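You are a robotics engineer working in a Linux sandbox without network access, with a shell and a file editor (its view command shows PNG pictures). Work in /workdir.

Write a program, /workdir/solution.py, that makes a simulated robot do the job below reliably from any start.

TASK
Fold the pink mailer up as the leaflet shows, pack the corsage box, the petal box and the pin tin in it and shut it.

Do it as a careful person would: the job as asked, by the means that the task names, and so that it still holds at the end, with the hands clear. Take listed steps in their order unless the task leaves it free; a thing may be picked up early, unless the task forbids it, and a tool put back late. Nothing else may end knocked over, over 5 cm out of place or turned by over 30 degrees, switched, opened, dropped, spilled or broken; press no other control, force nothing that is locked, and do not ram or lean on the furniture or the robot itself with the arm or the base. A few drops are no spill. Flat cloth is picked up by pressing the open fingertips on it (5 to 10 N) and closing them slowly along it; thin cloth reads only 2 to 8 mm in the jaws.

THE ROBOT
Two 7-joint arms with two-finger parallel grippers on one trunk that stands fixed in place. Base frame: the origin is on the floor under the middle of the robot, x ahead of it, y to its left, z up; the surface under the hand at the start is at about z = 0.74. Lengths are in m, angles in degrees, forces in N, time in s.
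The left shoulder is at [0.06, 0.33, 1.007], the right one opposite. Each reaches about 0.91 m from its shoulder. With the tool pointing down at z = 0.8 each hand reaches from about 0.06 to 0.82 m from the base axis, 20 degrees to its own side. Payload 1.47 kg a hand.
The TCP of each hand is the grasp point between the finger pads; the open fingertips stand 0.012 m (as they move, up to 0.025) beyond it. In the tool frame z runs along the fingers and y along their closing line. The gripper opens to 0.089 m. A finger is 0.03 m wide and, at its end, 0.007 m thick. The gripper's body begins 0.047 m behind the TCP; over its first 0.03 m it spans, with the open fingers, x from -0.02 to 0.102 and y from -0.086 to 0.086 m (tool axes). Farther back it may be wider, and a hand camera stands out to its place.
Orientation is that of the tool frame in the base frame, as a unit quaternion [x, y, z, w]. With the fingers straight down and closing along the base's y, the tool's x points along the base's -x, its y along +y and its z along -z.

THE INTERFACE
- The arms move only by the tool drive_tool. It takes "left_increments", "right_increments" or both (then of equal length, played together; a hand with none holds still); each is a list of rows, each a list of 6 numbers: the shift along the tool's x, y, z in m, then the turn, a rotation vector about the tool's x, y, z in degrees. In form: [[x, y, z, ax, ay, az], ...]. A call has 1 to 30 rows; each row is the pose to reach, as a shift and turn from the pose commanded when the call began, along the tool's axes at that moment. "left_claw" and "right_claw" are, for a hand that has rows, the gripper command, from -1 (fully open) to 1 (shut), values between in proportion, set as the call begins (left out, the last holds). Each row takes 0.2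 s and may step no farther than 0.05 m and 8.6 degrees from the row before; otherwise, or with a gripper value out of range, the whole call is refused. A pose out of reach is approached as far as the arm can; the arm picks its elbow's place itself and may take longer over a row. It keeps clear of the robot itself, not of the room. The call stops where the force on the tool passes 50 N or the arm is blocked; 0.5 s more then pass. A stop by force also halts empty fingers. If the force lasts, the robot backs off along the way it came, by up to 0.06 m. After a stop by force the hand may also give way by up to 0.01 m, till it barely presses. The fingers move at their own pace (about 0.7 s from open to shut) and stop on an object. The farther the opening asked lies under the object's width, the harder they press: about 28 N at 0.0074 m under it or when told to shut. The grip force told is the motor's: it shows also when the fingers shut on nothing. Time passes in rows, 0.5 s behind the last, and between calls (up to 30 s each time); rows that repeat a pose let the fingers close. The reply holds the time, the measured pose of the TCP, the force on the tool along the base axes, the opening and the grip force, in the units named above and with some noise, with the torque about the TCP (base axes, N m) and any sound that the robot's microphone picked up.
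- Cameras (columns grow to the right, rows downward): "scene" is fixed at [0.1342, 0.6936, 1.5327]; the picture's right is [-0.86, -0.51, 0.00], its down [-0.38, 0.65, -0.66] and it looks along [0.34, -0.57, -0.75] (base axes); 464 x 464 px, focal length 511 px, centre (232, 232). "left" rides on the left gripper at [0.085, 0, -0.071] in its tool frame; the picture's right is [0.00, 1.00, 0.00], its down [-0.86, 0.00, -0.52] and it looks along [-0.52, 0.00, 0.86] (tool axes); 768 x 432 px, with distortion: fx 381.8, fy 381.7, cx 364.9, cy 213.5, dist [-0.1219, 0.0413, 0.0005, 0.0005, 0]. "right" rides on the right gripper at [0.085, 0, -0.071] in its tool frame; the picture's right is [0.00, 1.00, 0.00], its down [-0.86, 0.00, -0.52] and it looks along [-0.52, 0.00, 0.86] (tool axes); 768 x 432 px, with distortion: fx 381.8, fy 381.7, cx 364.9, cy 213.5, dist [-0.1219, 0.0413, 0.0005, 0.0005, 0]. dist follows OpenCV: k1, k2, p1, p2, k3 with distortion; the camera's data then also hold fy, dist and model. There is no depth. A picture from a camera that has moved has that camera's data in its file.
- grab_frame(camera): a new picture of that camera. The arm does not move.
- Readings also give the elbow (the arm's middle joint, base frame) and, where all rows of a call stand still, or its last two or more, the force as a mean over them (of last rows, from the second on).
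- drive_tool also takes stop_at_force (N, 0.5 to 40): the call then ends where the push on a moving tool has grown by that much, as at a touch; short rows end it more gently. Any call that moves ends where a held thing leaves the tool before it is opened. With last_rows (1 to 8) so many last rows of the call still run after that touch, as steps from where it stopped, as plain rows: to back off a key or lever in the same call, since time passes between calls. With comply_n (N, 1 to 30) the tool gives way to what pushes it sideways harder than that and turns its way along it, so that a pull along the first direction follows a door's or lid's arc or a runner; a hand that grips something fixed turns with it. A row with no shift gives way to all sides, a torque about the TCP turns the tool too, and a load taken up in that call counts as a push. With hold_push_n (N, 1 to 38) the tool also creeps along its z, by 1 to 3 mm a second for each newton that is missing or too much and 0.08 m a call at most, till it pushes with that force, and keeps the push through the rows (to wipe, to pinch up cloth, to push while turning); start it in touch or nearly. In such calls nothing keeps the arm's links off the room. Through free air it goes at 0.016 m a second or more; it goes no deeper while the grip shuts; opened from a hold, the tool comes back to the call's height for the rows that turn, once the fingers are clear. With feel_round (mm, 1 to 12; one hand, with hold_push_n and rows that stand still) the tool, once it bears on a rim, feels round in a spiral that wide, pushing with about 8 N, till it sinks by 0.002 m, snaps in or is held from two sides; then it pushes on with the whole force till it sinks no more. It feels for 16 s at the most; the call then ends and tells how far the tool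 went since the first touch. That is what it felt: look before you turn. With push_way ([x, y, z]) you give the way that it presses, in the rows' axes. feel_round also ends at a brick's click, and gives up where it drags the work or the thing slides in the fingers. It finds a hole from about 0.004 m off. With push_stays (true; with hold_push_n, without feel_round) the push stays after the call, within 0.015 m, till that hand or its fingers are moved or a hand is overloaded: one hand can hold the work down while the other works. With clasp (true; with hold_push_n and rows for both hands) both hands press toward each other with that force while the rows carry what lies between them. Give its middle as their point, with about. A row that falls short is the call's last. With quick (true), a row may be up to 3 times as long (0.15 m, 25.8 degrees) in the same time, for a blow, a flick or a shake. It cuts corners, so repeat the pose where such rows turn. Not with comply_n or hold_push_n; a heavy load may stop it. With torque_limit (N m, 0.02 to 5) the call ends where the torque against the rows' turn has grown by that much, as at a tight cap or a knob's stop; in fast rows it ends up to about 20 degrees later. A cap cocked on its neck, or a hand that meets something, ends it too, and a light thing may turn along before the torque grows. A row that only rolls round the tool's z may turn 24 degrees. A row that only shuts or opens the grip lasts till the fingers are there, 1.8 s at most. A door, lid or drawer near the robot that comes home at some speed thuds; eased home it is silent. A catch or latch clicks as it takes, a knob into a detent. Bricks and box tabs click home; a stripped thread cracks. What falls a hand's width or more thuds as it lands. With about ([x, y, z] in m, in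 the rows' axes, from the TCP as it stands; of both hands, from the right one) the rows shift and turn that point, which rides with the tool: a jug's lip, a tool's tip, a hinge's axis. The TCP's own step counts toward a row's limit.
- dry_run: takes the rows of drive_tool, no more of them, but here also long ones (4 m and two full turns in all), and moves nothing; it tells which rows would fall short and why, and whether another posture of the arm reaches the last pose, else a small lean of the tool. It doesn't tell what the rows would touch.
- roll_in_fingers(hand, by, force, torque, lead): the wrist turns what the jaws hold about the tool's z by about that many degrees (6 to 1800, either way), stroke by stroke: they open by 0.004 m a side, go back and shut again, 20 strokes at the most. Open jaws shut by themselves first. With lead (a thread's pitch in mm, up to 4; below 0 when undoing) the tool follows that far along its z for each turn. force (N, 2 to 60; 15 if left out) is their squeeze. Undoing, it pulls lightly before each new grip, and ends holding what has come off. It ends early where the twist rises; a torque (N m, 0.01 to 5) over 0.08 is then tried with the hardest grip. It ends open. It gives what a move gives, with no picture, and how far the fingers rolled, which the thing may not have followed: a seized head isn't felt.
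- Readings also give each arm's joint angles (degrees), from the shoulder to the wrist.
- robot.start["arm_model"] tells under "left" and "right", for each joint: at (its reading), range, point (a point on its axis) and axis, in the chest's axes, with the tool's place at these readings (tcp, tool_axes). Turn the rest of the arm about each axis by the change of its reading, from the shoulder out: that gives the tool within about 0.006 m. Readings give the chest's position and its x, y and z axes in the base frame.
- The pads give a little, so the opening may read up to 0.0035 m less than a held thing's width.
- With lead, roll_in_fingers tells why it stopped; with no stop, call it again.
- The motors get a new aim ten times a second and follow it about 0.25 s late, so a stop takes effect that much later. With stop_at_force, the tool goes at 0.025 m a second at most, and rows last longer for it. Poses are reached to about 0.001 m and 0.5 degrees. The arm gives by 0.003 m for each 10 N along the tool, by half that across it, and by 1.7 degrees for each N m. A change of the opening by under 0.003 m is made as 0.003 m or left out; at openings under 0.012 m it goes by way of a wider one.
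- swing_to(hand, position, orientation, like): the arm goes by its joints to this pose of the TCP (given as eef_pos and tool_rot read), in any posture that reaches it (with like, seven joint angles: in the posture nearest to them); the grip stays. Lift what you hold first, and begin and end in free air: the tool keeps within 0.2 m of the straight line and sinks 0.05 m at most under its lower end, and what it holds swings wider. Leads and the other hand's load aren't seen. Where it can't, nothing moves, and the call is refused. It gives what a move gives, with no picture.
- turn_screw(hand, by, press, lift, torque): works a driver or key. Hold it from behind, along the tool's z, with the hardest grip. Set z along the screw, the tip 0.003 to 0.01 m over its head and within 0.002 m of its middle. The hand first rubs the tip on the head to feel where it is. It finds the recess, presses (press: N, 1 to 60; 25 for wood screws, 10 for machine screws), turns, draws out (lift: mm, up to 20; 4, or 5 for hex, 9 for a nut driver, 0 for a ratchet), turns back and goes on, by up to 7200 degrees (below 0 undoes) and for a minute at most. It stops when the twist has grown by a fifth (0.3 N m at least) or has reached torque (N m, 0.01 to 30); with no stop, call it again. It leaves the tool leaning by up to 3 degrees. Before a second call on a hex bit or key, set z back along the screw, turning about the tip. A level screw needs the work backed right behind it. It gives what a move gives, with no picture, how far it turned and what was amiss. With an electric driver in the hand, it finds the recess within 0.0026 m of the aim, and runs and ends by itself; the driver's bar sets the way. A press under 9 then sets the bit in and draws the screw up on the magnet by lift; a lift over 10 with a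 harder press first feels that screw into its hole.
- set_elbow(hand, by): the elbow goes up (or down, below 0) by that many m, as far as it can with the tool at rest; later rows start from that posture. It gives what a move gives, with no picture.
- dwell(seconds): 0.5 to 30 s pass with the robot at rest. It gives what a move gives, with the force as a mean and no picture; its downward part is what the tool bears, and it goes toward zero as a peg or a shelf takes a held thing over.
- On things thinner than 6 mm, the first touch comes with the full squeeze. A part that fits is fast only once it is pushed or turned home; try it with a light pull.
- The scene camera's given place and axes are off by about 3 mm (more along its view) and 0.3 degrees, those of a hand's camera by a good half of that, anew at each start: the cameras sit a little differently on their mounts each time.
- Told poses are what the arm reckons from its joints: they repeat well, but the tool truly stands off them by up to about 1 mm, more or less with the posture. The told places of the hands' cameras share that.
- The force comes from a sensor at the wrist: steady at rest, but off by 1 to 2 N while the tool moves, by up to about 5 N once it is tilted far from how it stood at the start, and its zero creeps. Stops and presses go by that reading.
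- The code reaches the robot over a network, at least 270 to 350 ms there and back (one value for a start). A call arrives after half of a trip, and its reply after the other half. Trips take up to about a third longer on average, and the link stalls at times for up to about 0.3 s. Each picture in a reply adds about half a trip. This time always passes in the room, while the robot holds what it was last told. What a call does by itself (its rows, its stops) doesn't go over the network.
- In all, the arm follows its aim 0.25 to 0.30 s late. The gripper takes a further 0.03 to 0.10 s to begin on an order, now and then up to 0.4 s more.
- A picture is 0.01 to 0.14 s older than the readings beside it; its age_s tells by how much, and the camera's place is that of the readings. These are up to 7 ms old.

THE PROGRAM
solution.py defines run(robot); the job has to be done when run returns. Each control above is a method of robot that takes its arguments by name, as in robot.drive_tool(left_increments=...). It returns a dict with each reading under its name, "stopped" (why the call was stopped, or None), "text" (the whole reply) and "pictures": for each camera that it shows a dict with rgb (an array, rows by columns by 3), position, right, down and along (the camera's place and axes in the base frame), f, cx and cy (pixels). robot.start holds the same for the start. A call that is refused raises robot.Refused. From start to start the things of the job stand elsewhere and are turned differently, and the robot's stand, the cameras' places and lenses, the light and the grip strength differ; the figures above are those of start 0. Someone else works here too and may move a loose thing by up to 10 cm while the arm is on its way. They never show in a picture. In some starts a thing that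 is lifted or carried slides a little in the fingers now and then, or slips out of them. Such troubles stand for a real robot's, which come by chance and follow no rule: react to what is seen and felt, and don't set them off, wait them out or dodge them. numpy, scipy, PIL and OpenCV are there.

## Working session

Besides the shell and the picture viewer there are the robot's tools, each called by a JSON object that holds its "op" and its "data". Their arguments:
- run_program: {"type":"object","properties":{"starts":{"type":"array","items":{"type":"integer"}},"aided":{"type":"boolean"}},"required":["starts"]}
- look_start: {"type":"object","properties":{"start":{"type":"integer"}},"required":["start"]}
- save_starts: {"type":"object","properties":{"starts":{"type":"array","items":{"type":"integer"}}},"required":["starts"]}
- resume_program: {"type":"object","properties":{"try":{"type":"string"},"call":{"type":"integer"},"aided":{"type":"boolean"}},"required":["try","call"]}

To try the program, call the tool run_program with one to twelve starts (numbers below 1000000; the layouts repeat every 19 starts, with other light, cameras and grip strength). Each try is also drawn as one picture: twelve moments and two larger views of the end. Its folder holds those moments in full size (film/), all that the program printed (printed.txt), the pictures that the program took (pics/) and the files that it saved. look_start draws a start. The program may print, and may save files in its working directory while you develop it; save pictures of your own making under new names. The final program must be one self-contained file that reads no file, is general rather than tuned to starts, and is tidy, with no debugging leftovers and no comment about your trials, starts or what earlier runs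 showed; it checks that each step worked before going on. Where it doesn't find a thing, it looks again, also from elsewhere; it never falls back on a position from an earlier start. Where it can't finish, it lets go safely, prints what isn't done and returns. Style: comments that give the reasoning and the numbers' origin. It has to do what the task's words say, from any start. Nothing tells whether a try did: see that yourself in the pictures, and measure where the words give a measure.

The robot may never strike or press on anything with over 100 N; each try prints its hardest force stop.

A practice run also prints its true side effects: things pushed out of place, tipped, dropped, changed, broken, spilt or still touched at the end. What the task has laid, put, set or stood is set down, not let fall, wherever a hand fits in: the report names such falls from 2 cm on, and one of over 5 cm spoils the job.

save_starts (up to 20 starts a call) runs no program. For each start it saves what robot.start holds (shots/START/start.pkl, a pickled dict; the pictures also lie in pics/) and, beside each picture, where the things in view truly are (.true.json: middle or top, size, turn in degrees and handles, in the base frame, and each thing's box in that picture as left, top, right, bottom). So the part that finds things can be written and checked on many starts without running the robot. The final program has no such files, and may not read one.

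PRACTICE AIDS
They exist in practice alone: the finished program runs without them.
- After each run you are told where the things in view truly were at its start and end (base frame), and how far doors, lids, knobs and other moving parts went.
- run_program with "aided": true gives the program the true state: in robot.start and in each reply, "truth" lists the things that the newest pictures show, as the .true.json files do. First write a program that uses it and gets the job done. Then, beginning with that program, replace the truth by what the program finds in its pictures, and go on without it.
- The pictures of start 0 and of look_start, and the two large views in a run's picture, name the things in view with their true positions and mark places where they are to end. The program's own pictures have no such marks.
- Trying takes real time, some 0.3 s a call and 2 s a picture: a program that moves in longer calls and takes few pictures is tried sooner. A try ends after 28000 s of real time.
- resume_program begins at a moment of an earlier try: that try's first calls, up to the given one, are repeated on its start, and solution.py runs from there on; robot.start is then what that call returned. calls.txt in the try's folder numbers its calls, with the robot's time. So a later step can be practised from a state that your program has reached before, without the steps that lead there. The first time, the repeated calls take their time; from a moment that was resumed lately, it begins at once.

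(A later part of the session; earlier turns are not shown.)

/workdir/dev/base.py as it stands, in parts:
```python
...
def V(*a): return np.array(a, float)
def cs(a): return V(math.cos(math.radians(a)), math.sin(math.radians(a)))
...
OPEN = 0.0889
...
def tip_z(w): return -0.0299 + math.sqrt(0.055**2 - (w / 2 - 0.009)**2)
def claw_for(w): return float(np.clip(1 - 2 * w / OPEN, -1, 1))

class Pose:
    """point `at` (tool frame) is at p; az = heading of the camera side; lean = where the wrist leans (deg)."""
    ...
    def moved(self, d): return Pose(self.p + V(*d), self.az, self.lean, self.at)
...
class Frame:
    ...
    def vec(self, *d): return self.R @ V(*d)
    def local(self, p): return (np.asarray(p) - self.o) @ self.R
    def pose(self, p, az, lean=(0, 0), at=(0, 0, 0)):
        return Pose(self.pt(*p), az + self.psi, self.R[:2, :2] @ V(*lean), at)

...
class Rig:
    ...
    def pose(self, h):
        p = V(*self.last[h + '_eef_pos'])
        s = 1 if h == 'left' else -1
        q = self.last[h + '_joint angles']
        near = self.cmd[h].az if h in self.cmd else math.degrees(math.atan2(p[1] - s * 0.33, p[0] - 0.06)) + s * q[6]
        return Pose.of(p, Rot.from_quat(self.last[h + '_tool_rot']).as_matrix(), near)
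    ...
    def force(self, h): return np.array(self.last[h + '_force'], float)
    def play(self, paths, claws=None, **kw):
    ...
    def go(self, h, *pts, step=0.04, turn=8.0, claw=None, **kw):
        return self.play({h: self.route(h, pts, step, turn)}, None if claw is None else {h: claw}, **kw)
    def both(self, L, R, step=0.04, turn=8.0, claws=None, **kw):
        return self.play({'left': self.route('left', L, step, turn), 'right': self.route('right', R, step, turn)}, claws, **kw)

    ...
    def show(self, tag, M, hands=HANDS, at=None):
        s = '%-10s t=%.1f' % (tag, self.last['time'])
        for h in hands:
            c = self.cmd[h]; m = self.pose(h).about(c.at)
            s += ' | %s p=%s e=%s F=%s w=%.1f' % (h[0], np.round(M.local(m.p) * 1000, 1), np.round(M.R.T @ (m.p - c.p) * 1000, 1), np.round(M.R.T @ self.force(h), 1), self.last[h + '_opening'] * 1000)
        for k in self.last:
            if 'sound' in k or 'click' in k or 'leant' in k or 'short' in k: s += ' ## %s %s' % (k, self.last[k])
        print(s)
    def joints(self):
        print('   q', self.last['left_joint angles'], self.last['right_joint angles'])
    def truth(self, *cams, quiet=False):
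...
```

```bash
cd /workdir; cat $(ls -d runs/* | tail -1)/printed.txt | cut -c1-180
```

```text
touch      t=12.8 | r p=[ 20.1 -70.    5.1] e=[0. 0. 0.] F=[0.  0.  0.5] w=0.0
press      t=15.7 | r p=[ 23.7 -63.7   3.5] e=[ 3.6  6.4 -1.7] F=[-3.6 -6.7 18.5] w=0.0
r_force: 18.9
right_joint angles: [4.9, 45.7, 41.7, 111.6, -3.0, 17.8, 25.4]
right_elbow: [0.2931, -0.2749, 1.184]
right joints allow a turn about the tool's z of: [190.0, -240.0]
chest position: [-0.0003, -0.0001, 1.0069]
chest axes: [[1.0, 0.0, 0.0003], [0.0, 1.0, 0.0002], [-0.0003, -0.0002, 1.0]]
===== pad1
touch      t=19.6 | l p=[-132.6   50.1    1.1] e=[0. 0. 0.] F=[-0.2 -0.1  0.3] w=88.8 | r p=[ 24.  -63.3   3.5] e=[ 3.9  6.7 -1.7] F=[-3.8 -6.8 19. ] w=0.0
x          t=21.9 | l p=[-126.    50.3    1.4] e=[0.  0.3 0.3] F=[-0.1 -0.2  0.1] w=88.8
x          t=23.0 | l p=[-125.6   50.6    0.9] e=[-0.6  0.6 -0.3] F=[-0.8 -0.1  1.1] w=88.8
x          t=24.2 | l p=[-124.7   49.6    0.9] e=[-0.7 -0.4 -0.2] F=[ 0.1 -0.2  0.1] w=88.8
x          t=25.4 | l p=[-123.7   49.9    1.2] e=[-0.7 -0.1  0.1] F=[-0.2 -0.1 -0.2] w=88.8
x          t=26.5 | l p=[-122.4   50.1    1.5] e=[-0.4  0.1  0.4] F=[-0.1  0.   0.1] w=88.8
x          t=27.7 | l p=[-121.8   50.6    0.9] e=[-0.8  0.6 -0.2] F=[-1.   0.1  1.3] w=88.8
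x          t=28.8 | l p=[-121.    50.1    0.7] e=[-1.   0.1 -0.4] F=[-1.1  1.2  0.4] w=88.8
x          t=30.1 | l p=[-119.6   49.8    2.2] e=[-0.6 -0.2  1.1] F=[-2.7  0.1  3.3] w=88.8
x          t=31.4 | l p=[-118.9   49.5    2.5] e=[-0.9 -0.5  1.4] F=[-3.4 -0.2  3.9] w=88.8
up         t=32.9 | l p=[-117.5   49.6    2.9] e=[ 0.5 -0.4  0.8] F=[ 0.8 -0.5  0.8] w=88.8
up         t=34.2 | l p=[-118.5   50.8    2.8] e=[-0.5  0.8 -0.3] F=[-0.4  0.2  0.6] w=88.8
up         t=35.8 | l p=[-118.3   50.6    5.3] e=[-0.4  0.6  0.2] F=[-0.1  0.2  0.4] w=88.8
up         t=37.7 | l p=[-117.6   50.     8.8] e=[-0.1 -0.  -0.3] F=[-0.2  0.1  0.2] w=88.8
up         t=40.5 | l p=[-116.3   50.    17.6] e=[-0.3  0.   0.5] F=[-0.1  0.2  0. ] w=88.8
hold       t=40.5 | r p=[ 24.5 -62.2   3.7] e=[ 4.4  7.8 -1.4] F=[-2.9 -5.3 19.2] w=0.0
   T ([0.422, 0.207, 0.741], -79.0, 0) 
   T ([0.422, 0.207, 0.741], -79.0, 0) 
===== padshut
touch      t=47.6 | l p=[-133.7   49.5   -0.2] e=[-0.  0.  0.] F=[-0.4  0.4  0.9] w=0.0 | r p=[ 24.6 -62.    3.7] e=[ 4.5  8.  -1.4] F=[-2.5 -4.5 18.9] w=0.0
x          t=49.9 | l p=[-125.7   50.6   -0.2] e=[0.3 0.6 0. ] F=[ 0.   0.2 -0.3] w=0.0
x          t=51.0 | l p=[-124.9   50.5   -0.1] e=[0.1 0.5 0.1] F=[-0.2  0.  -0.2] w=0.0
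x          t=52.1 | l p=[-123.7   50.9   -0.3] e=[ 0.3  0.9 -0.1] F=[0.2 0.1 0. ] w=0.0
x          t=53.3 | l p=[-122.7   50.3   -0.2] e=[0.3 0.3 0. ] F=[ 0.1 -0.1  0. ] w=0.0
x          t=54.4 | l p=[-122.    50.4   -0.3] e=[-0.   0.4 -0.2] F=[-0.1  0.3  2.3] w=0.0
x          t=55.6 | l p=[-121.1   50.8   -0.3] e=[-0.1  0.8 -0.1] F=[-0.1  0.  -0.2] w=0.0
x          t=56.7 | l p=[-120.    50.7   -0.4] e=[-0.   0.7 -0.2] F=[-2.1  1.5  3.1] w=0.0
x          t=57.8 | l p=[-119.9   50.6   -0.4] e=[-0.9  0.6 -0.2] F=[-2.4  1.5  0.9] w=0.0
x          t=59.0 | l p=[-119.6   50.6   -0.4] e=[-1.6  0.6 -0.2] F=[-4.3  0.5  1.4] w=0.0
up         t=60.3 | l p=[-119.3   51.3    0.1] e=[-1.3  1.3 -0.7] F=[-3.2  0.6 -0.6] w=0.0
up         t=61.7 | l p=[-119.    51.5    0.8] e=[-1.1  1.5 -1. ] F=[-2.4  1.2 -0.8] w=0.0
up         t=63.3 | l p=[-118.7   51.5    3. ] e=[-0.8  1.5 -0.8] F=[-2.8  1.4 -0.6] w=0.0
up         t=65.2 | l p=[-117.6   50.3    7.4] e=[-0.1  0.3 -0.5] F=[ 0.   0.1 -0.1] w=0.0
up         t=68.0 | l p=[-115.7   50.9   15.8] e=[ 0.3  0.9 -0.1] F=[-0.3  0.3 -0.1] w=0.0
hold       t=68.0 | r p=[ 25.  -61.2   3.3] e=[ 4.8  8.8 -1.8] F=[-1.  -3.7 19.4] w=0.0
   T ([0.423, 0.208, 0.741], -80.0, 0) FW=1
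   T ([0.423, 0.208, 0.741], -80.0, 0) FW=1
===== outer20
touch      t=75.3 | l p=[-132.8   51.     1.6] e=[0. 0. 0.] F=[ 0.4 -0.5  0.7] w=0.0 | r p=[ 25.  -61.    3.3] e=[ 4.9  9.  -1.8] F=[-1.  -3.8 19.8] w=0.0
x          t=77.5 | l p=[-126.2   49.     1.9] e=[-0.2 -1.   0.3] F=[ 0.3 -0.3  0. ] w=0.0
x          t=78.7 | l p=[-125.1   49.4    1.8] e=[-0.1 -0.6  0.2] F=[-1.4 -0.4  2.9] w=0.0
x          t=79.8 | l p=[-124.2   49.9    1.9] e=[-0.2 -0.1  0.3] F=[ 0.3 -0.3  0.3] w=0.0
x          t=81.0 | l p=[-122.1   49.5    2. ] e=[ 0.9 -0.5  0.4] F=[ 0.1 -0.2  0.4] w=0.0
x          t=82.1 | l p=[-122.3   49.5    2. ] e=[-0.3 -0.5  0.4] F=[ 0.2 -0.   0.3] w=0.0
x          t=83.3 | l p=[-120.3   50.2    1.8] e=[0.7 0.2 0.2] F=[ 0.4 -0.3  0. ] w=0.0
x          t=84.4 | l p=[-119.5   49.2    2. ] e=[ 0.5 -0.8  0.4] F=[ 0.3 -0.2  0.2] w=0.0
x          t=85.6 | l p=[-119.2   49.4    1.7] e=[-0.2 -0.6  0.1] F=[-1.7 -0.2  3.8] w=0.0
x          t=86.9 | l p=[-117.9   49.2    2.2] e=[ 0.1 -0.8  0.6] F=[-2.3  0.   5. ] w=0.0
up         t=88.3 | l p=[-117.9   49.1    2.6] e=[ 0.1 -0.9  0. ] F=[0.6 0.2 1.3] w=0.0
up         t=89.7 | l p=[-117.6   49.5    3.3] e=[ 0.3 -0.5 -0.3] F=[ 0.1 -0.3  0.5] w=0.0
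up         t=91.3 | l p=[-117.6   49.7    5.4] e=[ 0.3 -0.3 -0.2] F=[ 0.2 -0.4  0.2] w=0.0
up         t=93.2 | l p=[-117.1   49.6    9.4] e=[ 0.4 -0.4 -0.2] F=[0.2 0.1 0.3] w=0.0
up         t=95.9 | l p=[-115.6   49.6   17.7] e=[ 0.4 -0.4  0.1] F=[ 0.1 -0.3  0.5] w=0.0
hold       t=95.9 | r p=[ 25.2 -60.8   3.3] e=[ 5.1  9.3 -1.8] F=[-1.6 -4.3 21.5] w=0.0
   T ([0.423, 0.208, 0.741], -80.0, 0) 
   T ([0.423, 0.208, 0.741], -80.0, 0) 
===== side
touch      t=102.9 | l p=[-137.6   44.8   27.4] e=[-4.6 -5.2 32.4] F=[-0.1  0.   0. ] w=0.0 | r p=[ 25.3 -60.6   3.3] e=[ 5.2  9.5 -1.8] F=[-1.5 -4.  21.4] w=0.0
x          t=105.2 | l p=[-130.5   41.9   27.4] e=[-4.5 -8.1 32.4] F=[ 0.2 -0.   0.1] w=0.0
x          t=106.4 | l p=[-129.9   41.1   27.7] e=[-4.9 -8.9 32.7] F=[-0.  -0.2  0.1] w=0.0
x          t=107.5 | l p=[-129.    40.7   27.3] e=[-5.  -9.3 32.3] F=[-0.   0.3  0.4] w=0.0
x          t=108.7 | l p=[-127.8   39.9   27.6] e=[ -4.8 -10.1  32.6] F=[-0.  -0.2  0.3] w=0.0
x          t=109.8 | l p=[-127.8   39.9   27.6] e=[ -5.8 -10.1  32.6] F=[-0.2 -0.3 -0.1] w=0.0
x          t=111.0 | l p=[-126.6   39.1   27.8] e=[ -5.6 -10.9  32.8] F=[-0.1 -0.3  0. ] w=0.0
x          t=112.2 | l p=[-125.5   38.6   27.8] e=[ -5.5 -11.4  32.8] F=[0.  0.  0.2] w=0.0
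x          t=113.3 | l p=[-124.8   37.7   27.9] e=[ -5.8 -12.3  32.9] F=[-0.  -0.2  0. ] w=0.0
x          t=114.5 | l p=[-124.2   38.2   28.2] e=[ -6.2 -11.8  33.2] F=[-0.  -0.2  0. ] w=0.0
up         t=116.0 | l p=[-124.    37.8   29.5] e=[ -6.  -12.2  33.5] F=[-0.  -0.1 -0.2] w=0.0
up         t=117.3 | l p=[-124.2   37.9   29.2] e=[ -6.3 -12.1  32.2] F=[-0.  -0.1  0.1] w=0.0
up         t=118.9 | l p=[-123.8   38.4   31.4] e=[ -6.  -11.6  32.4] F=[ 0.1 -0.   0. ] w=0.0
up         t=120.8 | l p=[-123.5   37.9   36.1] e=[ -6.  -12.1  33.1] F=[-0.3  0.1  0. ] w=0.0
up         t=123.5 | l p=[-122.8   36.5   43.9] e=[ -6.8 -13.5  32.9] F=[0.  0.2 0. ] w=0.0
hold       t=123.5 | r p=[ 25.3 -60.2   3.4] e=[ 5.2  9.8 -1.8] F=[-1.1 -3.3 21.2] w=0.0
   T ([0.423, 0.209, 0.741], -80.0, 0) 
   T ([0.423, 0.209, 0.741], -80.0, 0) 
```

```bash
cd /workdir; cat > dev/e2.py <<'EOF'
np.set_printoptions(suppress=True, linewidth=200)
def run(robot):
    g = Rig(robot)
    M = Frame(0.4192, 0.2, 10.6)
    TIP = (0, 0, tip_z(0))
    PAD = (0, -OPEN/2, tip_z(OPEN))
    H = lambda z: M.pose((0.02, -0.07, z), 0, (0, -25), TIP)
    g.both([M.pose((-0.135, 0.05, 0.15), 90, (0,0), PAD)], [Pose((0.55,-0.15,1.0), 90), H(0.15).moved((0,-0.1,0))], claws={'right': 1})
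    g.go('right', H(0.1), H(0.012))
    g.go('right', H(-0.005), step=0.003, stop_at_force=4); g.show('touch', M, ['right'])
    way = [float(v) for v in g.cmd['right'].R.T @ V(0,0,-1)]
    g.play({'right': [g.cmd['right']] * 10}, hold_push_n=30, push_stays=True, push_way=way); g.show('press', M, ['right'])
    cfgs = [('pad3', -1, lambda x, z: M.pose((x, 0.05, z), 90, (-3, 0), PAD)),
            ('outer0', 1, lambda x, z: M.pose((x, 0.05, z), 90, (0, 0), (0, 0.007, tip_z(0)))),
            ('outer+5', 1, lambda x, z: M.pose((x, 0.05, z), 90, (5, 0), (0, 0.007, tip_z(0)))),
            ('side', 1, lambda x, z: M.pose((x, 0.05, z), 0, (0, 0), (0.015, 0, tip_z(0)))),
            ]
    for name, claw, L in cfgs:
        print('=====', name)
        g.go('left', L(-0.133, 0.03), L(-0.133, 0.008), claw=claw)
        g.go('left', L(-0.133, -0.005), step=0.002, stop_at_force=3); g.show('touch', M, ['left'])
        z0 = M.local(g.cmd['left'].p)[2] - 0.0005
        g.go('left', L(-0.128, z0)); g.show('x', M, ['left'])
        for x in np.arange(-0.125, -0.115, 0.001):
            g.go('left', L(x, z0)); g.show('x', M, ['left'])
            if (M.R.T @ g.force('left'))[0] < -7: break
        r = -0.0615 - x
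        g.play({'left': [L(-0.0615 - r * cs(t)[0], z0 + r * cs(t)[1]) for t in (3, 7, 11, 15, 20)]}); g.show('up', M)
        T = g.truth('left')
        g.go('left', L(-0.14, 0.03), step=0.01)
        T = g.truth('left')
        if T['front wall']['now'] > 1:
            g.go('left', L(-0.14, 0.05), L(-0.11, 0.05), L(-0.11, 0.003), L(-0.11, 0.03), step=0.01)
            T = g.truth('left')
EOF
cat dev/base.py dev/e2.py > solution.py; cat > out.sh <<'EOF'
#!/bin/bash
# print the newest run's output (all but what the tool reply already showed)
d=$(ls -d /workdir/runs/* | tail -${2:-1} | head -1); echo $d; head -c -${1:-1900} $d/printed.txt | cut -c1-200; echo; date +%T
EOF
chmod +x out.sh
```

```text
(no output)
```

{"op": "run_program", "data": {"starts": [0], "aided": true}}

```text
start 0: the program ran to its end; ended at 102 s after 71 calls; force stops 2, the hardest at 50 N; side effects: mailer is still touched; picture: runs/005_start0/film.png
truly, at the start (base frame, m): pink mailer middle [0.419, 0.2, 0.741], turned -79.0 degrees; corsage box middle [0.517, -0.177, 0.756], turned -90.0 degrees; pink mailer inside top [0.423, 0.201, 0.743], turned -79.0 degrees; petal box middle [0.432, -0.177, 0.755], turned -90.0 degrees; pin tin middle [0.347, -0.177, 0.754], turned -90.0 degrees; order board middle [0.432, -0.177, 0.743], turned -90.0 degrees; pink mailer front wall middle [0.328, 0.183, 0.741], turned to 0.0 degrees (shut 90.0, open 0.0); pink mailer back wall middle [0.511, 0.217, 0.741], turned to -0.0 degrees (shut 90.0, open 0.0); pink mailer left outer wall middle [0.394, 0.333, 0.741], turned to 0.0 degrees (shut 90.0, open 0.0); pink mailer left front ear middle [0.306, 0.309, 0.741], turned to -0.0 degrees (shut 90.0, open 0.0); pink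 mailer right outer wall middle [0.444, 0.067, 0.741], turned to 0.0 degrees (shut 90.0, open 0.0); pink mailer left back ear middle [0.486, 0.342, 0.741], turned to 0.0 degrees (shut 90.0, open 0.0); pink mailer left wall top middle [0.388, 0.367, 0.741], turned to 0.0 degrees (shut 90.0, open 0.0); pink mailer right front ear middle [0.352, 0.058, 0.741], turned to -0.0 degrees (shut 90.0, open 0.0); pink mailer right back ear middle [0.533, 0.092, 0.741], turned to 0.0 degrees (shut 90.0, open 0.0); pink mailer right wall top middle [0.45, 0.033, 0.741], turned to 0.0 degrees (shut 90.0, open 0.0)
truly, at the end (base frame, m): pink mailer middle [0.426, 0.205, 0.741], turned -81.0 degrees; corsage box middle [0.517, -0.177, 0.756], turned -90.0 degrees; pink mailer inside top [0.429, 0.206, 0.743], turned -81.0 degrees; petal box middle [0.432, -0.177, 0.755], turned -90.0 degrees; pin tin middle [0.347, -0.177, 0.754], turned -90.0 degrees; pink mailer right outer wall middle [0.447, 0.072, 0.742], turned to 0.0 degrees (shut 90.0, open 0.0); pink mailer right back ear middle [0.537, 0.095, 0.742], turned to 0.0 degrees (shut 90.0, open 0.0); pink mailer right wall top middle [0.453, 0.038, 0.742], turned to -0.0 degrees (shut 90.0, open 0.0); pink mailer front wall middle [0.334, 0.19, 0.742], turned to 0.2 degrees (shut 90.0, open 0.0); pink mailer back wall middle [0.517, 0.221, 0.741], turned to -0.0 degrees (shut 90.0, open 0.0); pink mailer left front ear middle [0.314, 0.316, 0.742], turned to -0.0 degrees (shut 90.0, open 0.0); pink mailer right front ear middle [0.356, 0.065, 0.742], turned to 0.0 degrees (shut 90.0, open 0.0); pink mailer right inner wall middle [0.459, 0.004, 0.742], turned to -0.0 degrees (shut 90.0, open 0.0); pink mailer right lid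 wing middle [0.627, 0.122, 0.742], turned to 0.0 degrees (shut 90.0, open 0.0); pink mailer lid middle [0.608, 0.235, 0.741], turned to 0.0 degrees (shut 90.0, open 0.0); pink mailer left outer wall middle [0.404, 0.339, 0.742], turned to 0.0 degrees (shut 90.0, open 0.0)
truly, parts that move: pink mailer front wall turns from 90 (shut) to 0 (open) degrees: 0 at the start, 0 to 0.6 on the way, 0.2 at the end; pink mailer back wall turns from 90 (shut) to 0 (open) degrees: -0 at the start, -0 to -0 on the way, -0 at the end; pink mailer left outer wall turns from 90 (shut) to 0 (open) degrees: 0 at the start, 0 to 0.1 on the way, 0 at the end; pink mailer left front ear turns from 90 (shut) to 0 (open) degrees: -0 at the start, -0 to -0 on the way, -0 at the end; pink mailer right outer wall turns from 90 (shut) to 0 (open) degrees: 0 at the start, 0 to 0.1 on the way, 0 at the end; pink mailer left back ear turns from 90 (shut) to 0 (open) degrees: 0 at the start, 0 to 0 on the way, 0 at the end; pink mailer left wall top turns from 90 (shut) to 0 (open) degrees: 0 at the start, 0 to 0 on the way, -0 at the end; pink mailer right front ear turns from 90 (shut) to 0 (open) degrees: -0 at the start, -0 to -0 on the way, 0 at the end
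7] e=[-1.1  0.4  0.4] F=[-2.7  0.2  4.2] w=0.0
x          t=67.6 | l p=[-121.9   50.2   -0.6] e=[-0.9  0.2  0.5] F=[-2.9  0.4  4.5] w=0.0
x          t=68.8 | l p=[-120.7   50.4   -0.7] e=[-0.7  0.4  0.4] F=[-2.7  0.5  4.2] w=0.0
x          t=69.9 | l p=[-119.5   50.1   -0.7] e=[-0.5  0.1  0.4] F=[-2.5  0.6  4.3] w=0.0
x          t=71.1 | l p=[-118.2   50.2   -0.7] e=[-0.2  0.2  0.4] F=[-2.7  0.5  3.4] w=0.0
x          t=72.3 | l p=[-118.1   50.2   -0.8] e=[-1.1  0.2  0.3] F=[-5.3  0.3  5.5] w=0.0
x          t=73.4 | l p=[-117.8   50.2   -0.8] e=[-1.8  0.2  0.2] F=[-7.4 -1.1  6.1] w=0.0
up         t=75.4 | l p=[-112.2   50.1   17.6] e=[0.5 0.1 0. ] F=[-0.2 -0.1 -0.3] w=0.0 | r p=[ 25.1 -65.9   3. ] e=[ 5.3  3.8 -1.5] F=[-4.1 -3.6 30.3] w=0.0
   T ([0.424, 0.205, 0.741], -80.0, 0) FW=1
   T ([0.424, 0.205, 0.741], -80.0, 0) FW=1
===== side
stopped: stopped in row 7 (left hand): the force on the tool passed its limit at 50 N (the readings are from after the stop); the commanded pose is now the measured one
touch      t=83.9 | l p=[-132.4   50.    -0.3] e=[0. 0. 0.] F=[-0.  -0.2  0.3] w=0.0
stopped: stopped in row 1 (left hand): the force on the tool passed its limit at 50 N (the readings are from after the stop); the commanded pose is now the measured one
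x          t=85.4 | l p=[-127.    49.8   -0.3] e=[0. 0. 0.] F=[ 0.1 -0.3  0. ] w=0.0
x          t=86.6 | l p=[-125.3   49.4   -0.3] e=[-0.3 -0.6  0.5] F=[-0.2 -0.1  0. ] w=0.0
x          t=87.7 | l p=[-124.3   49.5   -0.4] e=[-0.3 -0.5  0.4] F=[-1.9 -0.4  2.9] w=0.0
x          t=88.9 | l p=[-123.7   49.6   -0.3] e=[-0.7 -0.4  0.5] F=[-2.3 -0.1  3.2] w=0.0
x          t=90.0 | l p=[-123.2   49.8   -0.5] e=[-1.2 -0.2  0.3] F=[-2.4 -0.4  3.2] w=0.0
x          t=91.2 | l p=[-120.9   49.5   -0.3] e=[ 0.1 -0.5  0.5] F=[0.5 0.9 2.5] w=0.0
x          t=92.3 | l p=[-120.6   49.5   -0.4] e=[-0.6 -0.5  0.4] F=[-2.5 -0.3  4.2] w=0.0
x          t=93.4 | l p=[-119.8   49.9   -0.4] e=[-0.8 -0.1  0.4] F=[-2.5 -0.8  4. ] w=0.0
x          t=94.6 | l p=[-119.2   49.8   -0.4] e=[-1.2 -0.2  0.4] F=[-2.5 -0.3  3.9] w=0.0
x          t=95.7 | l p=[-117.6   49.6   -0.4] e=[-0.6 -0.4  0.4] F=[-1.2  0.7  4.1] w=0.0
x          t=96.9 | l p=[-117.3   49.8   -0.4] e=[-1.3 -0.2  0.4] F=[-3.1 -0.5  4.5] w=0.0
up         t=98.8 | l p=[-113.7   49.6   17.7] e=[-1.  -0.4 -0.1] F=[0.  0.2 0. ] w=0.0 | r p=[ 25.4 -65.6   4.6] e=[5.5 4.  0.1] F=[-0.   0.3  1.1] w=0.0
   T ([0.426, 0.205, 0.741], -81.0, 0) 
   T ([0.426, 0.205, 0.741], -81.0, 0)
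```

```bash
cd /workdir; ./out.sh
```

```text
/workdir/runs/005_start0
touch      t=12.9 | r p=[ 19.9 -69.7   4.5] e=[0. 0. 0.] F=[-0.2 -0.1  0.8] w=0.0
press      t=15.9 | r p=[ 21.6 -68.1   2.9] e=[ 1.7  1.5 -1.6] F=[-9.4 -9.  31.2] w=0.0
===== pad3
touch      t=19.9 | l p=[-134.    49.6    0.1] e=[-0. -0.  0.] F=[ 0.2 -0.   0.3] w=88.8
x          t=21.1 | l p=[-127.9   49.2   -0. ] e=[ 0.1 -0.8  0.4] F=[ 0.  -0.5  2.5] w=88.8
x          t=22.4 | l p=[-125.3   50.2   -0.2] e=[-0.3  0.2  0.2] F=[-2.3 -1.   4.7] w=88.8
x          t=23.6 | l p=[-123.6   49.6    0.1] e=[ 0.4 -0.4  0.5] F=[ 0.2 -0.2  0.9] w=88.8
x          t=24.8 | l p=[-123.7   49.6    0. ] e=[-0.7 -0.4  0.4] F=[-1.8 -0.5  3.2] w=88.8
x          t=26.0 | l p=[-122.7   49.9   -0.4] e=[-0.7 -0.1  0. ] F=[-2.5 -0.4  4.2] w=88.8
x          t=27.2 | l p=[-122.5   50.    -0.4] e=[-1.5 -0.  -0. ] F=[-4.9  1.5  6.8] w=89.2
x          t=28.3 | l p=[-122.2   50.    -0.4] e=[-2.2  0.  -0. ] F=[-5.7  0.5  4.8] w=89.2
x          t=29.5 | l p=[-121.3   50.6   -0.1] e=[-2.3  0.6  0.4] F=[-7.   0.3  5. ] w=89.2
x          t=30.6 | l p=[-121.2   50.7   -0.1] e=[-3.2  0.7  0.3] F=[-8.5  1.7  7.2] w=89.2
up         t=32.8 | l p=[-114.    49.9   18.9] e=[ 0.6 -0.1 -0. ] F=[ 0.1 -0.1  0.1] w=88.8 | r p=[ 23.7 -66.8   3. ] e=[ 3.8  2.9 -1.6] F=[-5.5 -5.4 28.7] w=0.0
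   T ([0.423, 0.204, 0.741], -80.0, 0) FW=1
   T ([0.423, 0.204, 0.741], -80.0, 0) FW=1
===== outer0
touch      t=39.6 | l p=[-132.6   49.9   -0.4] e=[0. 0. 0.] F=[-0.2  0.2  0. ] w=0.0
x          t=40.9 | l p=[-127.6   50.3   -0.3] e=[0.4 0.3 0.6] F=[-1.6  0.9  5.1] w=0.0
x          t=42.1 | l p=[-125.    50.5   -0.3] e=[0.  0.5 0.6] F=[-1.   0.3  3.1] w=0.0
x          t=43.3 | l p=[-124.9   50.4   -0.3] e=[-0.9  0.4  0.6] F=[-2.8  1.2  5.1] w=0.0
x          t=44.5 | l p=[-123.1   50.2   -0.4] e=[-0.1  0.2  0.5] F=[-1.3  0.7  3.9] w=0.0
x          t=45.6 | l p=[-122.9   50.2   -0.4] e=[-0.9  0.2  0.5] F=[-2.6 -0.5  3.9] w=0.0
x          t=46.8 | l p=[-121.2   50.    -0.5] e=[-0.2 -0.   0.4] F=[-1.3  1.3  3.8] w=0.0
x          t=47.9 | l p=[-119.6   50.4   -0.3] e=[0.4 0.4 0.6] F=[-1.7  0.5  3.4] w=0.0
x          t=49.0 | l p=[-119.2   49.9   -0.5] e=[-0.2 -0.1  0.4] F=[-2.4  1.8  4.2] w=0.0
x          t=50.2 | l p=[-118.9   49.9   -0.5] e=[-0.9 -0.1  0.4] F=[-5.2 -1.4  4.4] w=0.0
x          t=51.3 | l p=[-118.9   50.    -0.5] e=[-1.9 -0.   0.4] F=[-6.1  0.7  5.7] w=0.0
x          t=52.5 | l p=[-118.4   50.2   -0.3] e=[-2.4  0.2  0.6] F=[-7.8 -0.5  6.3] w=0.0
up         t=54.5 | l p=[-112.1   50.1   18.1] e=[0.6 0.1 0.3] F=[-0.1  0.1 -0.2] w=0.0 | r p=[ 24.6 -66.2   3. ] e=[ 4.8  3.4 -1.5] F=[-4.2 -3.5 29. ] w=0.0
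   T ([0.424, 0.205, 0.741], -80.0, 0) FW=1
   T ([0.424, 0.205, 0.741], -80.0, 0) FW=1
===== outer+5
touch      t=60.8 | l p=[-133.1   50.    -0.6] e=[0. 0. 0.] F=[-0.2 -0.1 -0.2] w=0.0
x          t=61.9 | l p=[-127.3   49.6   -0.4] e=[ 0.7 -0.4  0.7] F=[-0.8 -0.   2.1] w=0.0
x          t=63.1 | l p=[-125.7   50.2   -0.6] e=[-0.7  0.2  0.5] F=[-2.9  0.7  4.7] w=0.0
x          t=64.2 | l p=[-124.9   50.2   -0.5] e=[-0.9  0.2  0.6] F=[-2.5  0.4  4.4] w=0.0
x          t=65.4 | l p=[-123.9   50.3   -0.6] e=[-0.9  0.3  0.5] F=[-2.9  0.3  4.3] w=0.0
x          t=66.5 | l p=[-123.1   50.4   -0.7] e=[-1.1  0.4  0.4] F=[-2.7  0.2  4.2] w=0.0
x          t=67.6 | l p=[-121.9   50.2   -0.6] e=[-0.9  0.2  0.5] F=[-2.9  0.4  4.5] w=0.0
x          t=68.8 | l p=[-120.7   50.4   -0.7] e=[-0.7  0.4  0.4] F=[-2.7  0.5  4.2] w=0.0
x          t=69.9 | l p=[-119.5   50.1   -0.7] e=[-0.5  0.1  0.4] F=[-2.5  0.6  4.3] w=0.0
x          t=71.1 | l p=[-118.2   50.2   -0.7] e=[-0.2  0.2  0.4] F=[-2.7  0.5  3.4] w=0.0
x          t=72.3 | l p=[-118.1   50.2   -0.8] e=[-1.1  0.2  0.3] F=[-5.3  0.3  5.5] w=0.0
x          t=73.4 | l p=[-117.8   50.2   -0.8] e=[-1.8  0.2  0.2] F=[-7.4 -1.1  6.1] w=0.0
up     

16:46:27
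```

```bash
cd /workdir; python3 - <<'EOF'
s=open('dev/base.py').read()
s=s.replace("""        print(s)
    def joints""","""        s += ' | ' + self.angles(self.last.get('truth', []))
        print(s)
    def angles(self, T):
        ab = lambda n: ''.join(w[0] for w in n.split()[2:]).upper() if n != 'pink mailer lid' else 'lid'
        return ' '.join('%s=%.1f' % (ab(t['name']), t['now']) for t in sorted(T, key=lambda t: t['name']) if 'now' in t and abs(t['now']) > 0.3)
    def joints""")
open('dev/base.py','w').write(s)
EOF
cat > dev/e2.py <<'EOF'
np.set_printoptions(suppress=True, linewidth=200)
def run(robot):
    g = Rig(robot)
    M = Frame(0.4192, 0.2, 10.6)
    TIP = (0, 0, tip_z(0))
    PAD = (0, -OPEN/2, tip_z(OPEN))
    H = lambda z: M.pose((0.02, -0.07, z), 0, (0, -25), TIP)
    g.both([M.pose((-0.135, 0.05, 0.15), 90, (0,0), PAD)], [Pose((0.55,-0.15,1.0), 90), H(0.15).moved((0,-0.1,0))], claws={'right': 1})
    g.go('right', H(0.1), H(0.012))
    g.go('right', H(-0.005), step=0.003, stop_at_force=4); g.show('touch', M, ['right'])
    way = [float(v) for v in g.cmd['right'].R.T @ V(0,0,-1)]
    g.play({'right': [g.cmd['right']] * 10}, hold_push_n=20, push_stays=True, push_way=way); g.show('press', M, ['right'])
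    cfgs = [('pad3', -1, lambda x, z: M.pose((x, 0.05, z), 90, (-3, 0), PAD)),
            ]
    for name, claw, L in cfgs:
        print('=====', name)
        g.go('left', L(-0.133, 0.03), L(-0.133, 0.008), claw=claw)
        g.go('left', L(-0.133, -0.005), step=0.002, stop_at_force=3); g.show('touch', M, ['left'])
        z0 = M.local(g.cmd['left'].p)[2] - 0.0002
        g.go('left', L(-0.128, z0)); g.show('x', M, ['left'])
        for x in np.arange(-0.125, -0.115, 0.001):
            g.go('left', L(x, z0)); g.show('x', M, ['left'])
            if (M.R.T @ g.force('left'))[0] < -4.5: break
        r = -0.0615 - x
        T = g.truth('left')
        for t in list(range(1, 12)) + list(range(12, 40, 3)):
            g.play({'left': [L(-0.0615 - r * cs(t)[0], z0 + r * cs(t)[1])]}); g.show('up', M, ['left'])
            if t in (3, 6, 9): g.truth('left')
            if (M.R.T @ g.force('left'))[0] > -0.6: break
        T = g.truth('left')
        g.go('left', L(-0.14, 0.03), step=0.01)
        T = g.truth('left')
EOF
cat dev/base.py dev/e2.py > solution.py
```

```text
(no output)
```

{"op": "run_program", "data": {"starts": [0], "aided": true}}

```text
start 0: the program ran to its end; ended at 40 s after 26 calls; force stops 0; side effects: mailer is still touched; picture: runs/006_start0/film.png
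truly, at the start (base frame, m): pink mailer middle [0.419, 0.2, 0.741], turned -79.0 degrees; corsage box middle [0.517, -0.177, 0.756], turned -90.0 degrees; pink mailer inside top [0.423, 0.201, 0.743], turned -79.0 degrees; petal box middle [0.432, -0.177, 0.755], turned -90.0 degrees; pin tin middle [0.347, -0.177, 0.754], turned -90.0 degrees; order board middle [0.432, -0.177, 0.743], turned -90.0 degrees; pink mailer front wall middle [0.328, 0.183, 0.741], turned to 0.0 degrees (shut 90.0, open 0.0); pink mailer back wall middle [0.511, 0.217, 0.741], turned to -0.0 degrees (shut 90.0, open 0.0); pink mailer left outer wall middle [0.394, 0.333, 0.741], turned to 0.0 degrees (shut 90.0, open 0.0); pink mailer left front ear middle [0.306, 0.309, 0.741], turned to -0.0 degrees (shut 90.0, open 0.0); pink mailer right outer wall middle [0.444, 0.067, 0.741], turned to 0.0 degrees (shut 90.0, open 0.0); pink mailer left back ear middle [0.486, 0.342, 0.741], turned to 0.0 degrees (shut 90.0, open 0.0); pink mailer left wall top middle [0.388, 0.367, 0.741], turned to 0.0 degrees (shut 90.0, open 0.0); pink mailer right front ear middle [0.352, 0.058, 0.741], turned to -0.0 degrees (shut 90.0, open 0.0); pink mailer right back ear middle [0.533, 0.092, 0.741], turned to 0.0 degrees (shut 90.0, open 0.0); pink mailer right wall top middle [0.45, 0.033, 0.741], turned to 0.0 degrees (shut 90.0, open 0.0)
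truly, at the end (base frame, m): pink mailer middle [0.422, 0.203, 0.741], turned -80.0 degrees; corsage box middle [0.517, -0.177, 0.756], turned -90.0 degrees; pink mailer inside top [0.426, 0.203, 0.743], turned -80.0 degrees; petal box middle [0.432, -0.177, 0.755], turned -90.0 degrees; pin tin middle [0.347, -0.177, 0.754], turned -90.0 degrees; pink mailer front wall middle [0.331, 0.186, 0.742], turned to 1.2 degrees (shut 90.0, open 0.0); pink mailer right outer wall middle [0.446, 0.07, 0.741], turned to 0.0 degrees (shut 90.0, open 0.0); pink mailer right back ear middle [0.535, 0.094, 0.742], turned to 0.0 degrees (shut 90.0, open 0.0); pink mailer left front ear middle [0.309, 0.312, 0.742], turned to -0.0 degrees (shut 90.0, open 0.0); pink mailer right wall top middle [0.452, 0.036, 0.742], turned to -0.0 degrees (shut 90.0, open 0.0); pink mailer back wall middle [0.514, 0.219, 0.741], turned to 0.0 degrees (shut 90.0, open 0.0); pink mailer right front ear middle [0.354, 0.061, 0.742], turned to 0.0 degrees (shut 90.0, open 0.0); pink mailer right inner wall middle [0.458, 0.002, 0.742], turned to -0.0 degrees (shut 90.0, open 0.0); pink mailer left outer wall middle [0.398, 0.336, 0.742], turned to 0.0 degrees (shut 90.0, open 0.0); pink mailer left wall top middle [0.392, 0.37, 0.742], turned to -0.0 degrees (shut 90.0, open 0.0); pink mailer right lid wing middle [0.625, 0.122, 0.742], turned to 0.0 degrees (shut 90.0, open 0.0)
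truly, parts that move: pink mailer front wall turns from 90 (shut) to 0 (open) degrees: 0 at the start, 0 to 2.7 on the way, 1.2 at the end; pink mailer back wall turns from 90 (shut) to 0 (open) degrees: -0 at the start, -0 to -0 on the way, 0 at the end; pink mailer left outer wall turns from 90 (shut) to 0 (open) degrees: 0 at the start, 0 to 0 on the way, 0 at the end; pink mailer left front ear turns from 90 (shut) to 0 (open) degrees: -0 at the start, -0 to -0 on the way, -0 at the end; pink mailer right outer wall turns from 90 (shut) to 0 (open) degrees: 0 at the start, 0 to 0 on the way, 0 at the end; pink mailer left back ear turns from 90 (shut) to 0 (open) degrees: 0 at the start, 0 to 0 on the way, 0 at the end; pink mailer left wall top turns from 90 (shut) to 0 (open) degrees: 0 at the start, 0 to 0 on the way, -0 at the end; pink mailer right front ear turns from 90 (shut) to 0 (open) degrees: -0 at the start, -0 to -0 on the way, 0 at the end
touch      t=12.9 | r p=[ 19.9 -69.7   4.5] e=[0. 0. 0.] F=[-0.2 -0.1  0.8] w=0.0 | 
press      t=15.9 | r p=[ 21.  -68.7   3. ] e=[ 1.1  1.  -1.5] F=[-6.8 -6.  21.3] w=0.0 | 
===== pad3
touch      t=19.9 | l p=[-133.7   49.8    0.2] e=[ 0. -0.  0.] F=[-0.  -0.1  0.3] w=88.8 | 
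x          t=21.1 | l p=[-128.1   49.8    0.3] e=[-0.1 -0.2  0.3] F=[-0.2 -0.3  0.1] w=88.8 | 
x          t=22.2 | l p=[-125.2   49.8    0.3] e=[-0.2 -0.2  0.3] F=[-0.1  0.   0.1] w=88.8 | 
x          t=23.4 | l p=[-124.    49.3    0.3] e=[ 0.  -0.7  0.3] F=[ 0.2 -0.   0. ] w=88.8 | 
x          t=24.6 | l p=[-123.7   49.7    0.2] e=[-0.7 -0.3  0.2] F=[-0.6  0.  -0.1] w=88.8 | 
x          t=26.0 | l p=[-122.6   50.2   -0. ] e=[-0.6  0.2 -0. ] F=[-2.2  2.7  2.5] w=88.8 | 
x          t=27.2 | l p=[-122.4   50.2   -0. ] e=[-1.4  0.2 -0. ] F=[-4.3  0.7  2.3] w=88.8 | 
x          t=28.3 | l p=[-122.3   50.2   -0.1] e=[-2.3  0.2 -0.1] F=[-5.3  2.5  3.7] w=88.8 | 
   T ([0.421, 0.202, 0.741], -80.0, 0) 
up         t=30.1 | l p=[-122.2   50.2   -0.1] e=[-2.2  0.2 -1.1] F=[-5.1  2.5  3.2] w=88.8 | 
up         t=31.2 | l p=[-122.    50.3    1. ] e=[-2.1  0.3 -1. ] F=[-3.8  2.2 -0.5] w=88.8 | FW=0.8
up         t=32.3 | l p=[-121.5   50.4    1.5] e=[-1.6  0.4 -1.6] F=[-4.1  2.2 -0.7] w=88.8 | FW=1.3
   T ([0.422, 0.202, 0.741], -80.0, 0) FW=1
up         t=34.0 | l p=[-121.1   50.8    2.6] e=[-1.2  0.8 -1.4] F=[-3.   2.  -0.5] w=88.8 | FW=2.5
up         t=35.2 | l p=[-120.8   50.     3.7] e=[-1.  -0.  -1.4] F=[-2.5  1.6 -0.7] w=88.8 | FW=2.7
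up         t=36.4 | l p=[-119.2   49.6    5.8] e=[ 0.5 -0.4 -0.3] F=[0. 0. 0.] w=88.8 | FW=1.2
   T ([0.422, 0.203, 0.741], -80.0, 0) FW=1
   T ([0.422, 0.203, 0.741], -80.0, 0) FW=1
   T ([0.422, 0.203, 0.741], -80.0, 0) FW=1
```

```bash
cd /workdir; ./out.sh
```

```text
/workdir/runs/006_start0

16:48:13
```

```bash
cd /workdir; cat > dev/e2.py <<'EOF'
np.set_printoptions(suppress=True, linewidth=200)
def run(robot):
    g = Rig(robot)
    M = Frame(0.4192, 0.2, 10.6)
    TIP = (0, 0, tip_z(0))
    # portraits of the left hand
    g.both([Pose((0.42,0.2,0.93), -90+10.6), ], [Pose((0.55,-0.15,1.0), 90), Pose((0.42,-0.1,1.05), -90, (0,-45))])
    g.go('left', Pose((0.42,0.2,0.93), 0)); g.truth('right'); g.joints()
    g.go('left', Pose((0.42,0.2,0.93), 90)); g.truth('right')
    g.go('left', Pose((0.42,0.2,0.93), 90), claw=1); g.truth('right')
    w = 0.03
    PAD = (0, w/2, tip_z(w))
    L = lambda x, z, a=-6: M.pose((x, -0.03, z), -90, (a, 0), PAD)
    H = lambda z: M.pose((0.045, -0.03, z), 90, (22, 15), TIP)
    g.both([H(0.1), H(0.012)], [L(-0.16,0.15), L(-0.133, 0.03)], claws={'right': claw_for(w)}); g.joints()
    g.go('left', H(-0.005), step=0.003, stop_at_force=4); g.show('touch', M, ['left'])
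    g.go('right', L(-0.133, 0.008))
    g.go('right', L(-0.133, -0.005), step=0.002, stop_at_force=3); g.show('touch', M, ['right'])
    z0 = M.local(g.cmd['right'].p)[2] - 0.0002
    way = [float(v) for v in g.cmd['left'].R.T @ V(0,0,-1)]
    g.play({'left': [g.cmd['left']] * 10}, hold_push_n=25, push_stays=True, push_way=way); g.show('press', M, ['left'])
    g.truth('right')
    g.go('right', L(-0.128, z0)); g.show('x', M, ['right'])
    for x in np.arange(-0.125, -0.105, 0.002):
        g.go('right', L(x, z0)); g.show('x', M)
        if (M.R.T @ g.force('right'))[0] < -11: break
    r = -0.0615 - x
    for t in list(range(2, 12, 2)) + list(range(12, 70, 4)):
        g.play({'right': [L(-0.0615 - r * cs(t)[0], z0 + r * cs(t)[1])]}); g.show('up', M, ['right'])
        if np.linalg.norm(g.force('right')) < 0.5: break
    T = g.truth('right')
    g.go('right', g.cmd['right'].moved(M.vec(-0.05,0,0)), step=0.01); g.show('off', M)
    T = g.truth('right')
    g.last = robot.dwell(seconds=10); g.show('later', M)
EOF
cat dev/base.py dev/e2.py > solution.py
```

```text
(no output)
```

{"op": "run_program", "data": {"starts": [0], "aided": true}}

```text
start 0: the program ran to its end; ended at 63 s after 33 calls; force stops 0; side effects: mailer is still touched; picture: runs/007_start0/film.png
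truly, at the start (base frame, m): pink mailer middle [0.419, 0.2, 0.741], turned -79.0 degrees; corsage box middle [0.517, -0.177, 0.756], turned -90.0 degrees; pink mailer inside top [0.423, 0.201, 0.743], turned -79.0 degrees; petal box middle [0.432, -0.177, 0.755], turned -90.0 degrees; pin tin middle [0.347, -0.177, 0.754], turned -90.0 degrees; order board middle [0.432, -0.177, 0.743], turned -90.0 degrees; pink mailer front wall middle [0.328, 0.183, 0.741], turned to 0.0 degrees (shut 90.0, open 0.0); pink mailer back wall middle [0.511, 0.217, 0.741], turned to -0.0 degrees (shut 90.0, open 0.0); pink mailer left outer wall middle [0.394, 0.333, 0.741], turned to 0.0 degrees (shut 90.0, open 0.0); pink mailer left front ear middle [0.306, 0.309, 0.741], turned to -0.0 degrees (shut 90.0, open 0.0); pink mailer right outer wall middle [0.444, 0.067, 0.741], turned to 0.0 degrees (shut 90.0, open 0.0); pink mailer left back ear middle [0.486, 0.342, 0.741], turned to 0.0 degrees (shut 90.0, open 0.0); pink mailer left wall top middle [0.388, 0.367, 0.741], turned to 0.0 degrees (shut 90.0, open 0.0); pink mailer right front ear middle [0.352, 0.058, 0.741], turned to -0.0 degrees (shut 90.0, open 0.0); pink mailer right back ear middle [0.533, 0.092, 0.741], turned to 0.0 degrees (shut 90.0, open 0.0); pink mailer right wall top middle [0.45, 0.033, 0.741], turned to 0.0 degrees (shut 90.0, open 0.0)
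truly, at the end (base frame, m): pink mailer middle [0.421, 0.2, 0.741], turned -80.0 degrees; corsage box middle [0.517, -0.177, 0.756], turned -90.0 degrees; pink mailer inside top [0.425, 0.201, 0.743], turned -80.0 degrees; petal box middle [0.432, -0.177, 0.755], turned -90.0 degrees; pin tin middle [0.347, -0.177, 0.754], turned -90.0 degrees; pink mailer back wall middle [0.513, 0.217, 0.741], turned to 0.0 degrees (shut 90.0, open 0.0); pink mailer front wall middle [0.33, 0.183, 0.742], turned to -0.0 degrees (shut 90.0, open 0.0); pink mailer right back ear middle [0.534, 0.091, 0.742], turned to 0.0 degrees (shut 90.0, open 0.0); pink mailer right front ear middle [0.354, 0.058, 0.742], turned to 0.0 degrees (shut 90.0, open 0.0); pink mailer right outer wall middle [0.445, 0.067, 0.742], turned to 0.0 degrees (shut 90.0, open 0.0); pink mailer lid middle [0.602, 0.233, 0.742], turned to -0.0 degrees (shut 90.0, open 0.0); pink mailer right wall top middle [0.452, 0.033, 0.742], turned to -0.0 degrees (shut 90.0, open 0.0); pink mailer left back ear middle [0.488, 0.342, 0.742], turned to 0.0 degrees (shut 90.0, open 0.0); pink mailer right lid wing middle [0.624, 0.12, 0.741], turned to 0.0 degrees (shut 90.0, open 0.0); pink mailer left front ear middle [0.308, 0.308, 0.742], turned to 0.0 degrees (shut 90.0, open 0.0); pink mailer left outer wall middle [0.396, 0.333, 0.742], turned to 0.0 degrees (shut 90.0, open 0.0)
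truly, parts that move: pink mailer front wall turns from 90 (shut) to 0 (open) degrees: 0 at the start, 0 to 0 on the way, -0 at the end; pink mailer back wall turns from 90 (shut) to 0 (open) degrees: -0 at the start, -0 to -0 on the way, 0 at the end; pink mailer left outer wall turns from 90 (shut) to 0 (open) degrees: 0 at the start, 0 to 0 on the way, 0 at the end; pink mailer left front ear turns from 90 (shut) to 0 (open) degrees: -0 at the start, -0 to -0 on the way, 0 at the end; pink mailer right outer wall turns from 90 (shut) to 0 (open) degrees: 0 at the start, 0 to 0 on the way, 0 at the end; pink mailer left back ear turns from 90 (shut) to 0 (open) degrees: 0 at the start, 0 to 0 on the way, 0 at the end; pink mailer left wall top turns from 90 (shut) to 0 (open) degrees: 0 at the start, 0 to 0 on the way, 0 at the end; pink mailer right front ear turns from 90 (shut) to 0 (open) degrees: -0 at the start, -0 to -0 on the way, 0 at the end
        t=33.5 | l p=[ 45.2 -30.4   6.2] e=[ 0.3 -0.1 -1.4] F=[-9.6  4.3 25.4] w=0.0 | r p=[-125.4  -29.9    0.7] e=[-0.4  0.1  0.2] F=[-0.3 -0.   0.2] w=29.7 | 
x          t=34.7 | l p=[ 45.3 -30.4   6.2] e=[ 0.4 -0.1 -1.4] F=[-9.2  4.4 25.2] w=0.0 | r p=[-123.8  -29.2    1.4] e=[-0.8  0.8  0.9] F=[-1.   0.9  1.7] w=29.9 | 
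x          t=35.8 | l p=[ 45.3 -30.5   6.2] e=[ 0.4 -0.2 -1.4] F=[-8.6  4.  24.8] w=0.0 | r p=[-123.   -29.6    1.4] e=[-2.   0.4  0.9] F=[-3.8  0.3  3.8] w=30.4 | 
x          t=37.0 | l p=[ 45.5 -30.5   6.2] e=[ 0.6 -0.2 -1.4] F=[-8.5  4.  24.7] w=0.0 | r p=[-121.6  -30.     3.1] e=[-2.6 -0.   2.6] F=[-5.1 -0.9  6.5] w=30.8 | 
x          t=38.1 | l p=[ 45.7 -30.5   6.2] e=[ 0.8 -0.3 -1.4] F=[-8.5  4.1 24.8] w=0.0 | r p=[-119.7  -29.6    3.4] e=[-2.7  0.4  2.9] F=[-4.4 -0.9  6. ] w=30.4 | 
x          t=39.2 | l p=[ 45.7 -30.5   6.2] e=[ 0.8 -0.3 -1.4] F=[-8.2  3.9 24.5] w=0.0 | r p=[-116.3  -29.7    3.4] e=[-1.3  0.3  2.9] F=[-3.1  0.2  5.4] w=30.4 | 
x          t=40.4 | l p=[ 45.8 -30.6   6.3] e=[ 0.9 -0.3 -1.3] F=[-8.3  3.9 24.4] w=0.0 | r p=[-115.7  -29.5    3.4] e=[-2.7  0.5  2.9] F=[-6.1 -1.5  7.8] w=30.8 | 
x          t=41.5 | l p=[ 46.  -30.6   6.3] e=[ 1.2 -0.3 -1.3] F=[-7.8  4.  24.6] w=0.0 | r p=[-112.7  -29.6    3.4] e=[-1.7  0.4  2.9] F=[-3.7 -0.4  5.4] w=30.4 | 
x          t=42.8 | l p=[ 46.1 -30.6   6.3] e=[ 1.2 -0.3 -1.3] F=[-7.4  3.6 24.3] w=0.0 | r p=[-111.4  -29.3    3.4] e=[-2.4  0.7  2.9] F=[-4.2 -0.7  7.3] w=30.4 | 
x          t=43.9 | l p=[ 46.3 -30.7   6.2] e=[ 1.4 -0.4 -1.4] F=[-7.2  3.4 24.4] w=0.0 | r p=[-109.   -29.3    3.6] e=[-2.   0.7  3.1] F=[-4.3  0.4  6.8] w=30.8 | 
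x          t=45.0 | l p=[ 46.4 -30.7   6.2] e=[ 1.5 -0.4 -1.4] F=[-7.3  3.2 23.9] w=0.0 | r p=[-108.2  -28.9    3.5] e=[-3.2  1.1  3. ] F=[-5.7 -0.1  7.4] w=30.8 | 
up         t=46.1 | r p=[-105.7  -30.1    3.5] e=[-0.8 -0.1  1.5] F=[-1.5  0.7  3.1] w=29.9 | 
up         t=47.3 | r p=[-105.2  -30.1    3.7] e=[-0.4 -0.1  0.1] F=[-0.7  0.   1.1] w=29.9 | 
up         t=48.5 | r p=[-105.1  -29.8    5.3] e=[-0.3  0.2  0.2] F=[-0.1  0.1  0. ] w=29.7 | 
   T ([0.421, 0.2, 0.741], -80.0, 0) 
off        t=51.0 | l p=[ 46.5 -30.8   6.2] e=[ 1.7 -0.6 -1.4] F=[-7.1  3.6 23.7] w=0.0 | r p=[-154.8  -29.7    5.8] e=[-0.   0.3  0.7] F=[-0.2  0.1  0.3] w=29.7 | 
   T ([0.421, 0.2, 0.741], -80.0, 0) 
later      t=62.4 | l p=[ 46.9 -31.    6.3] e=[ 2.  -0.7 -1.3] F=[-6.5  3.1 23.3] w=0.0 | r p=[-154.6  -29.8    5.6] e=[0.2 0.2 0.5] F=[-0.1 -0.1  0.2] w=29.7 |
```

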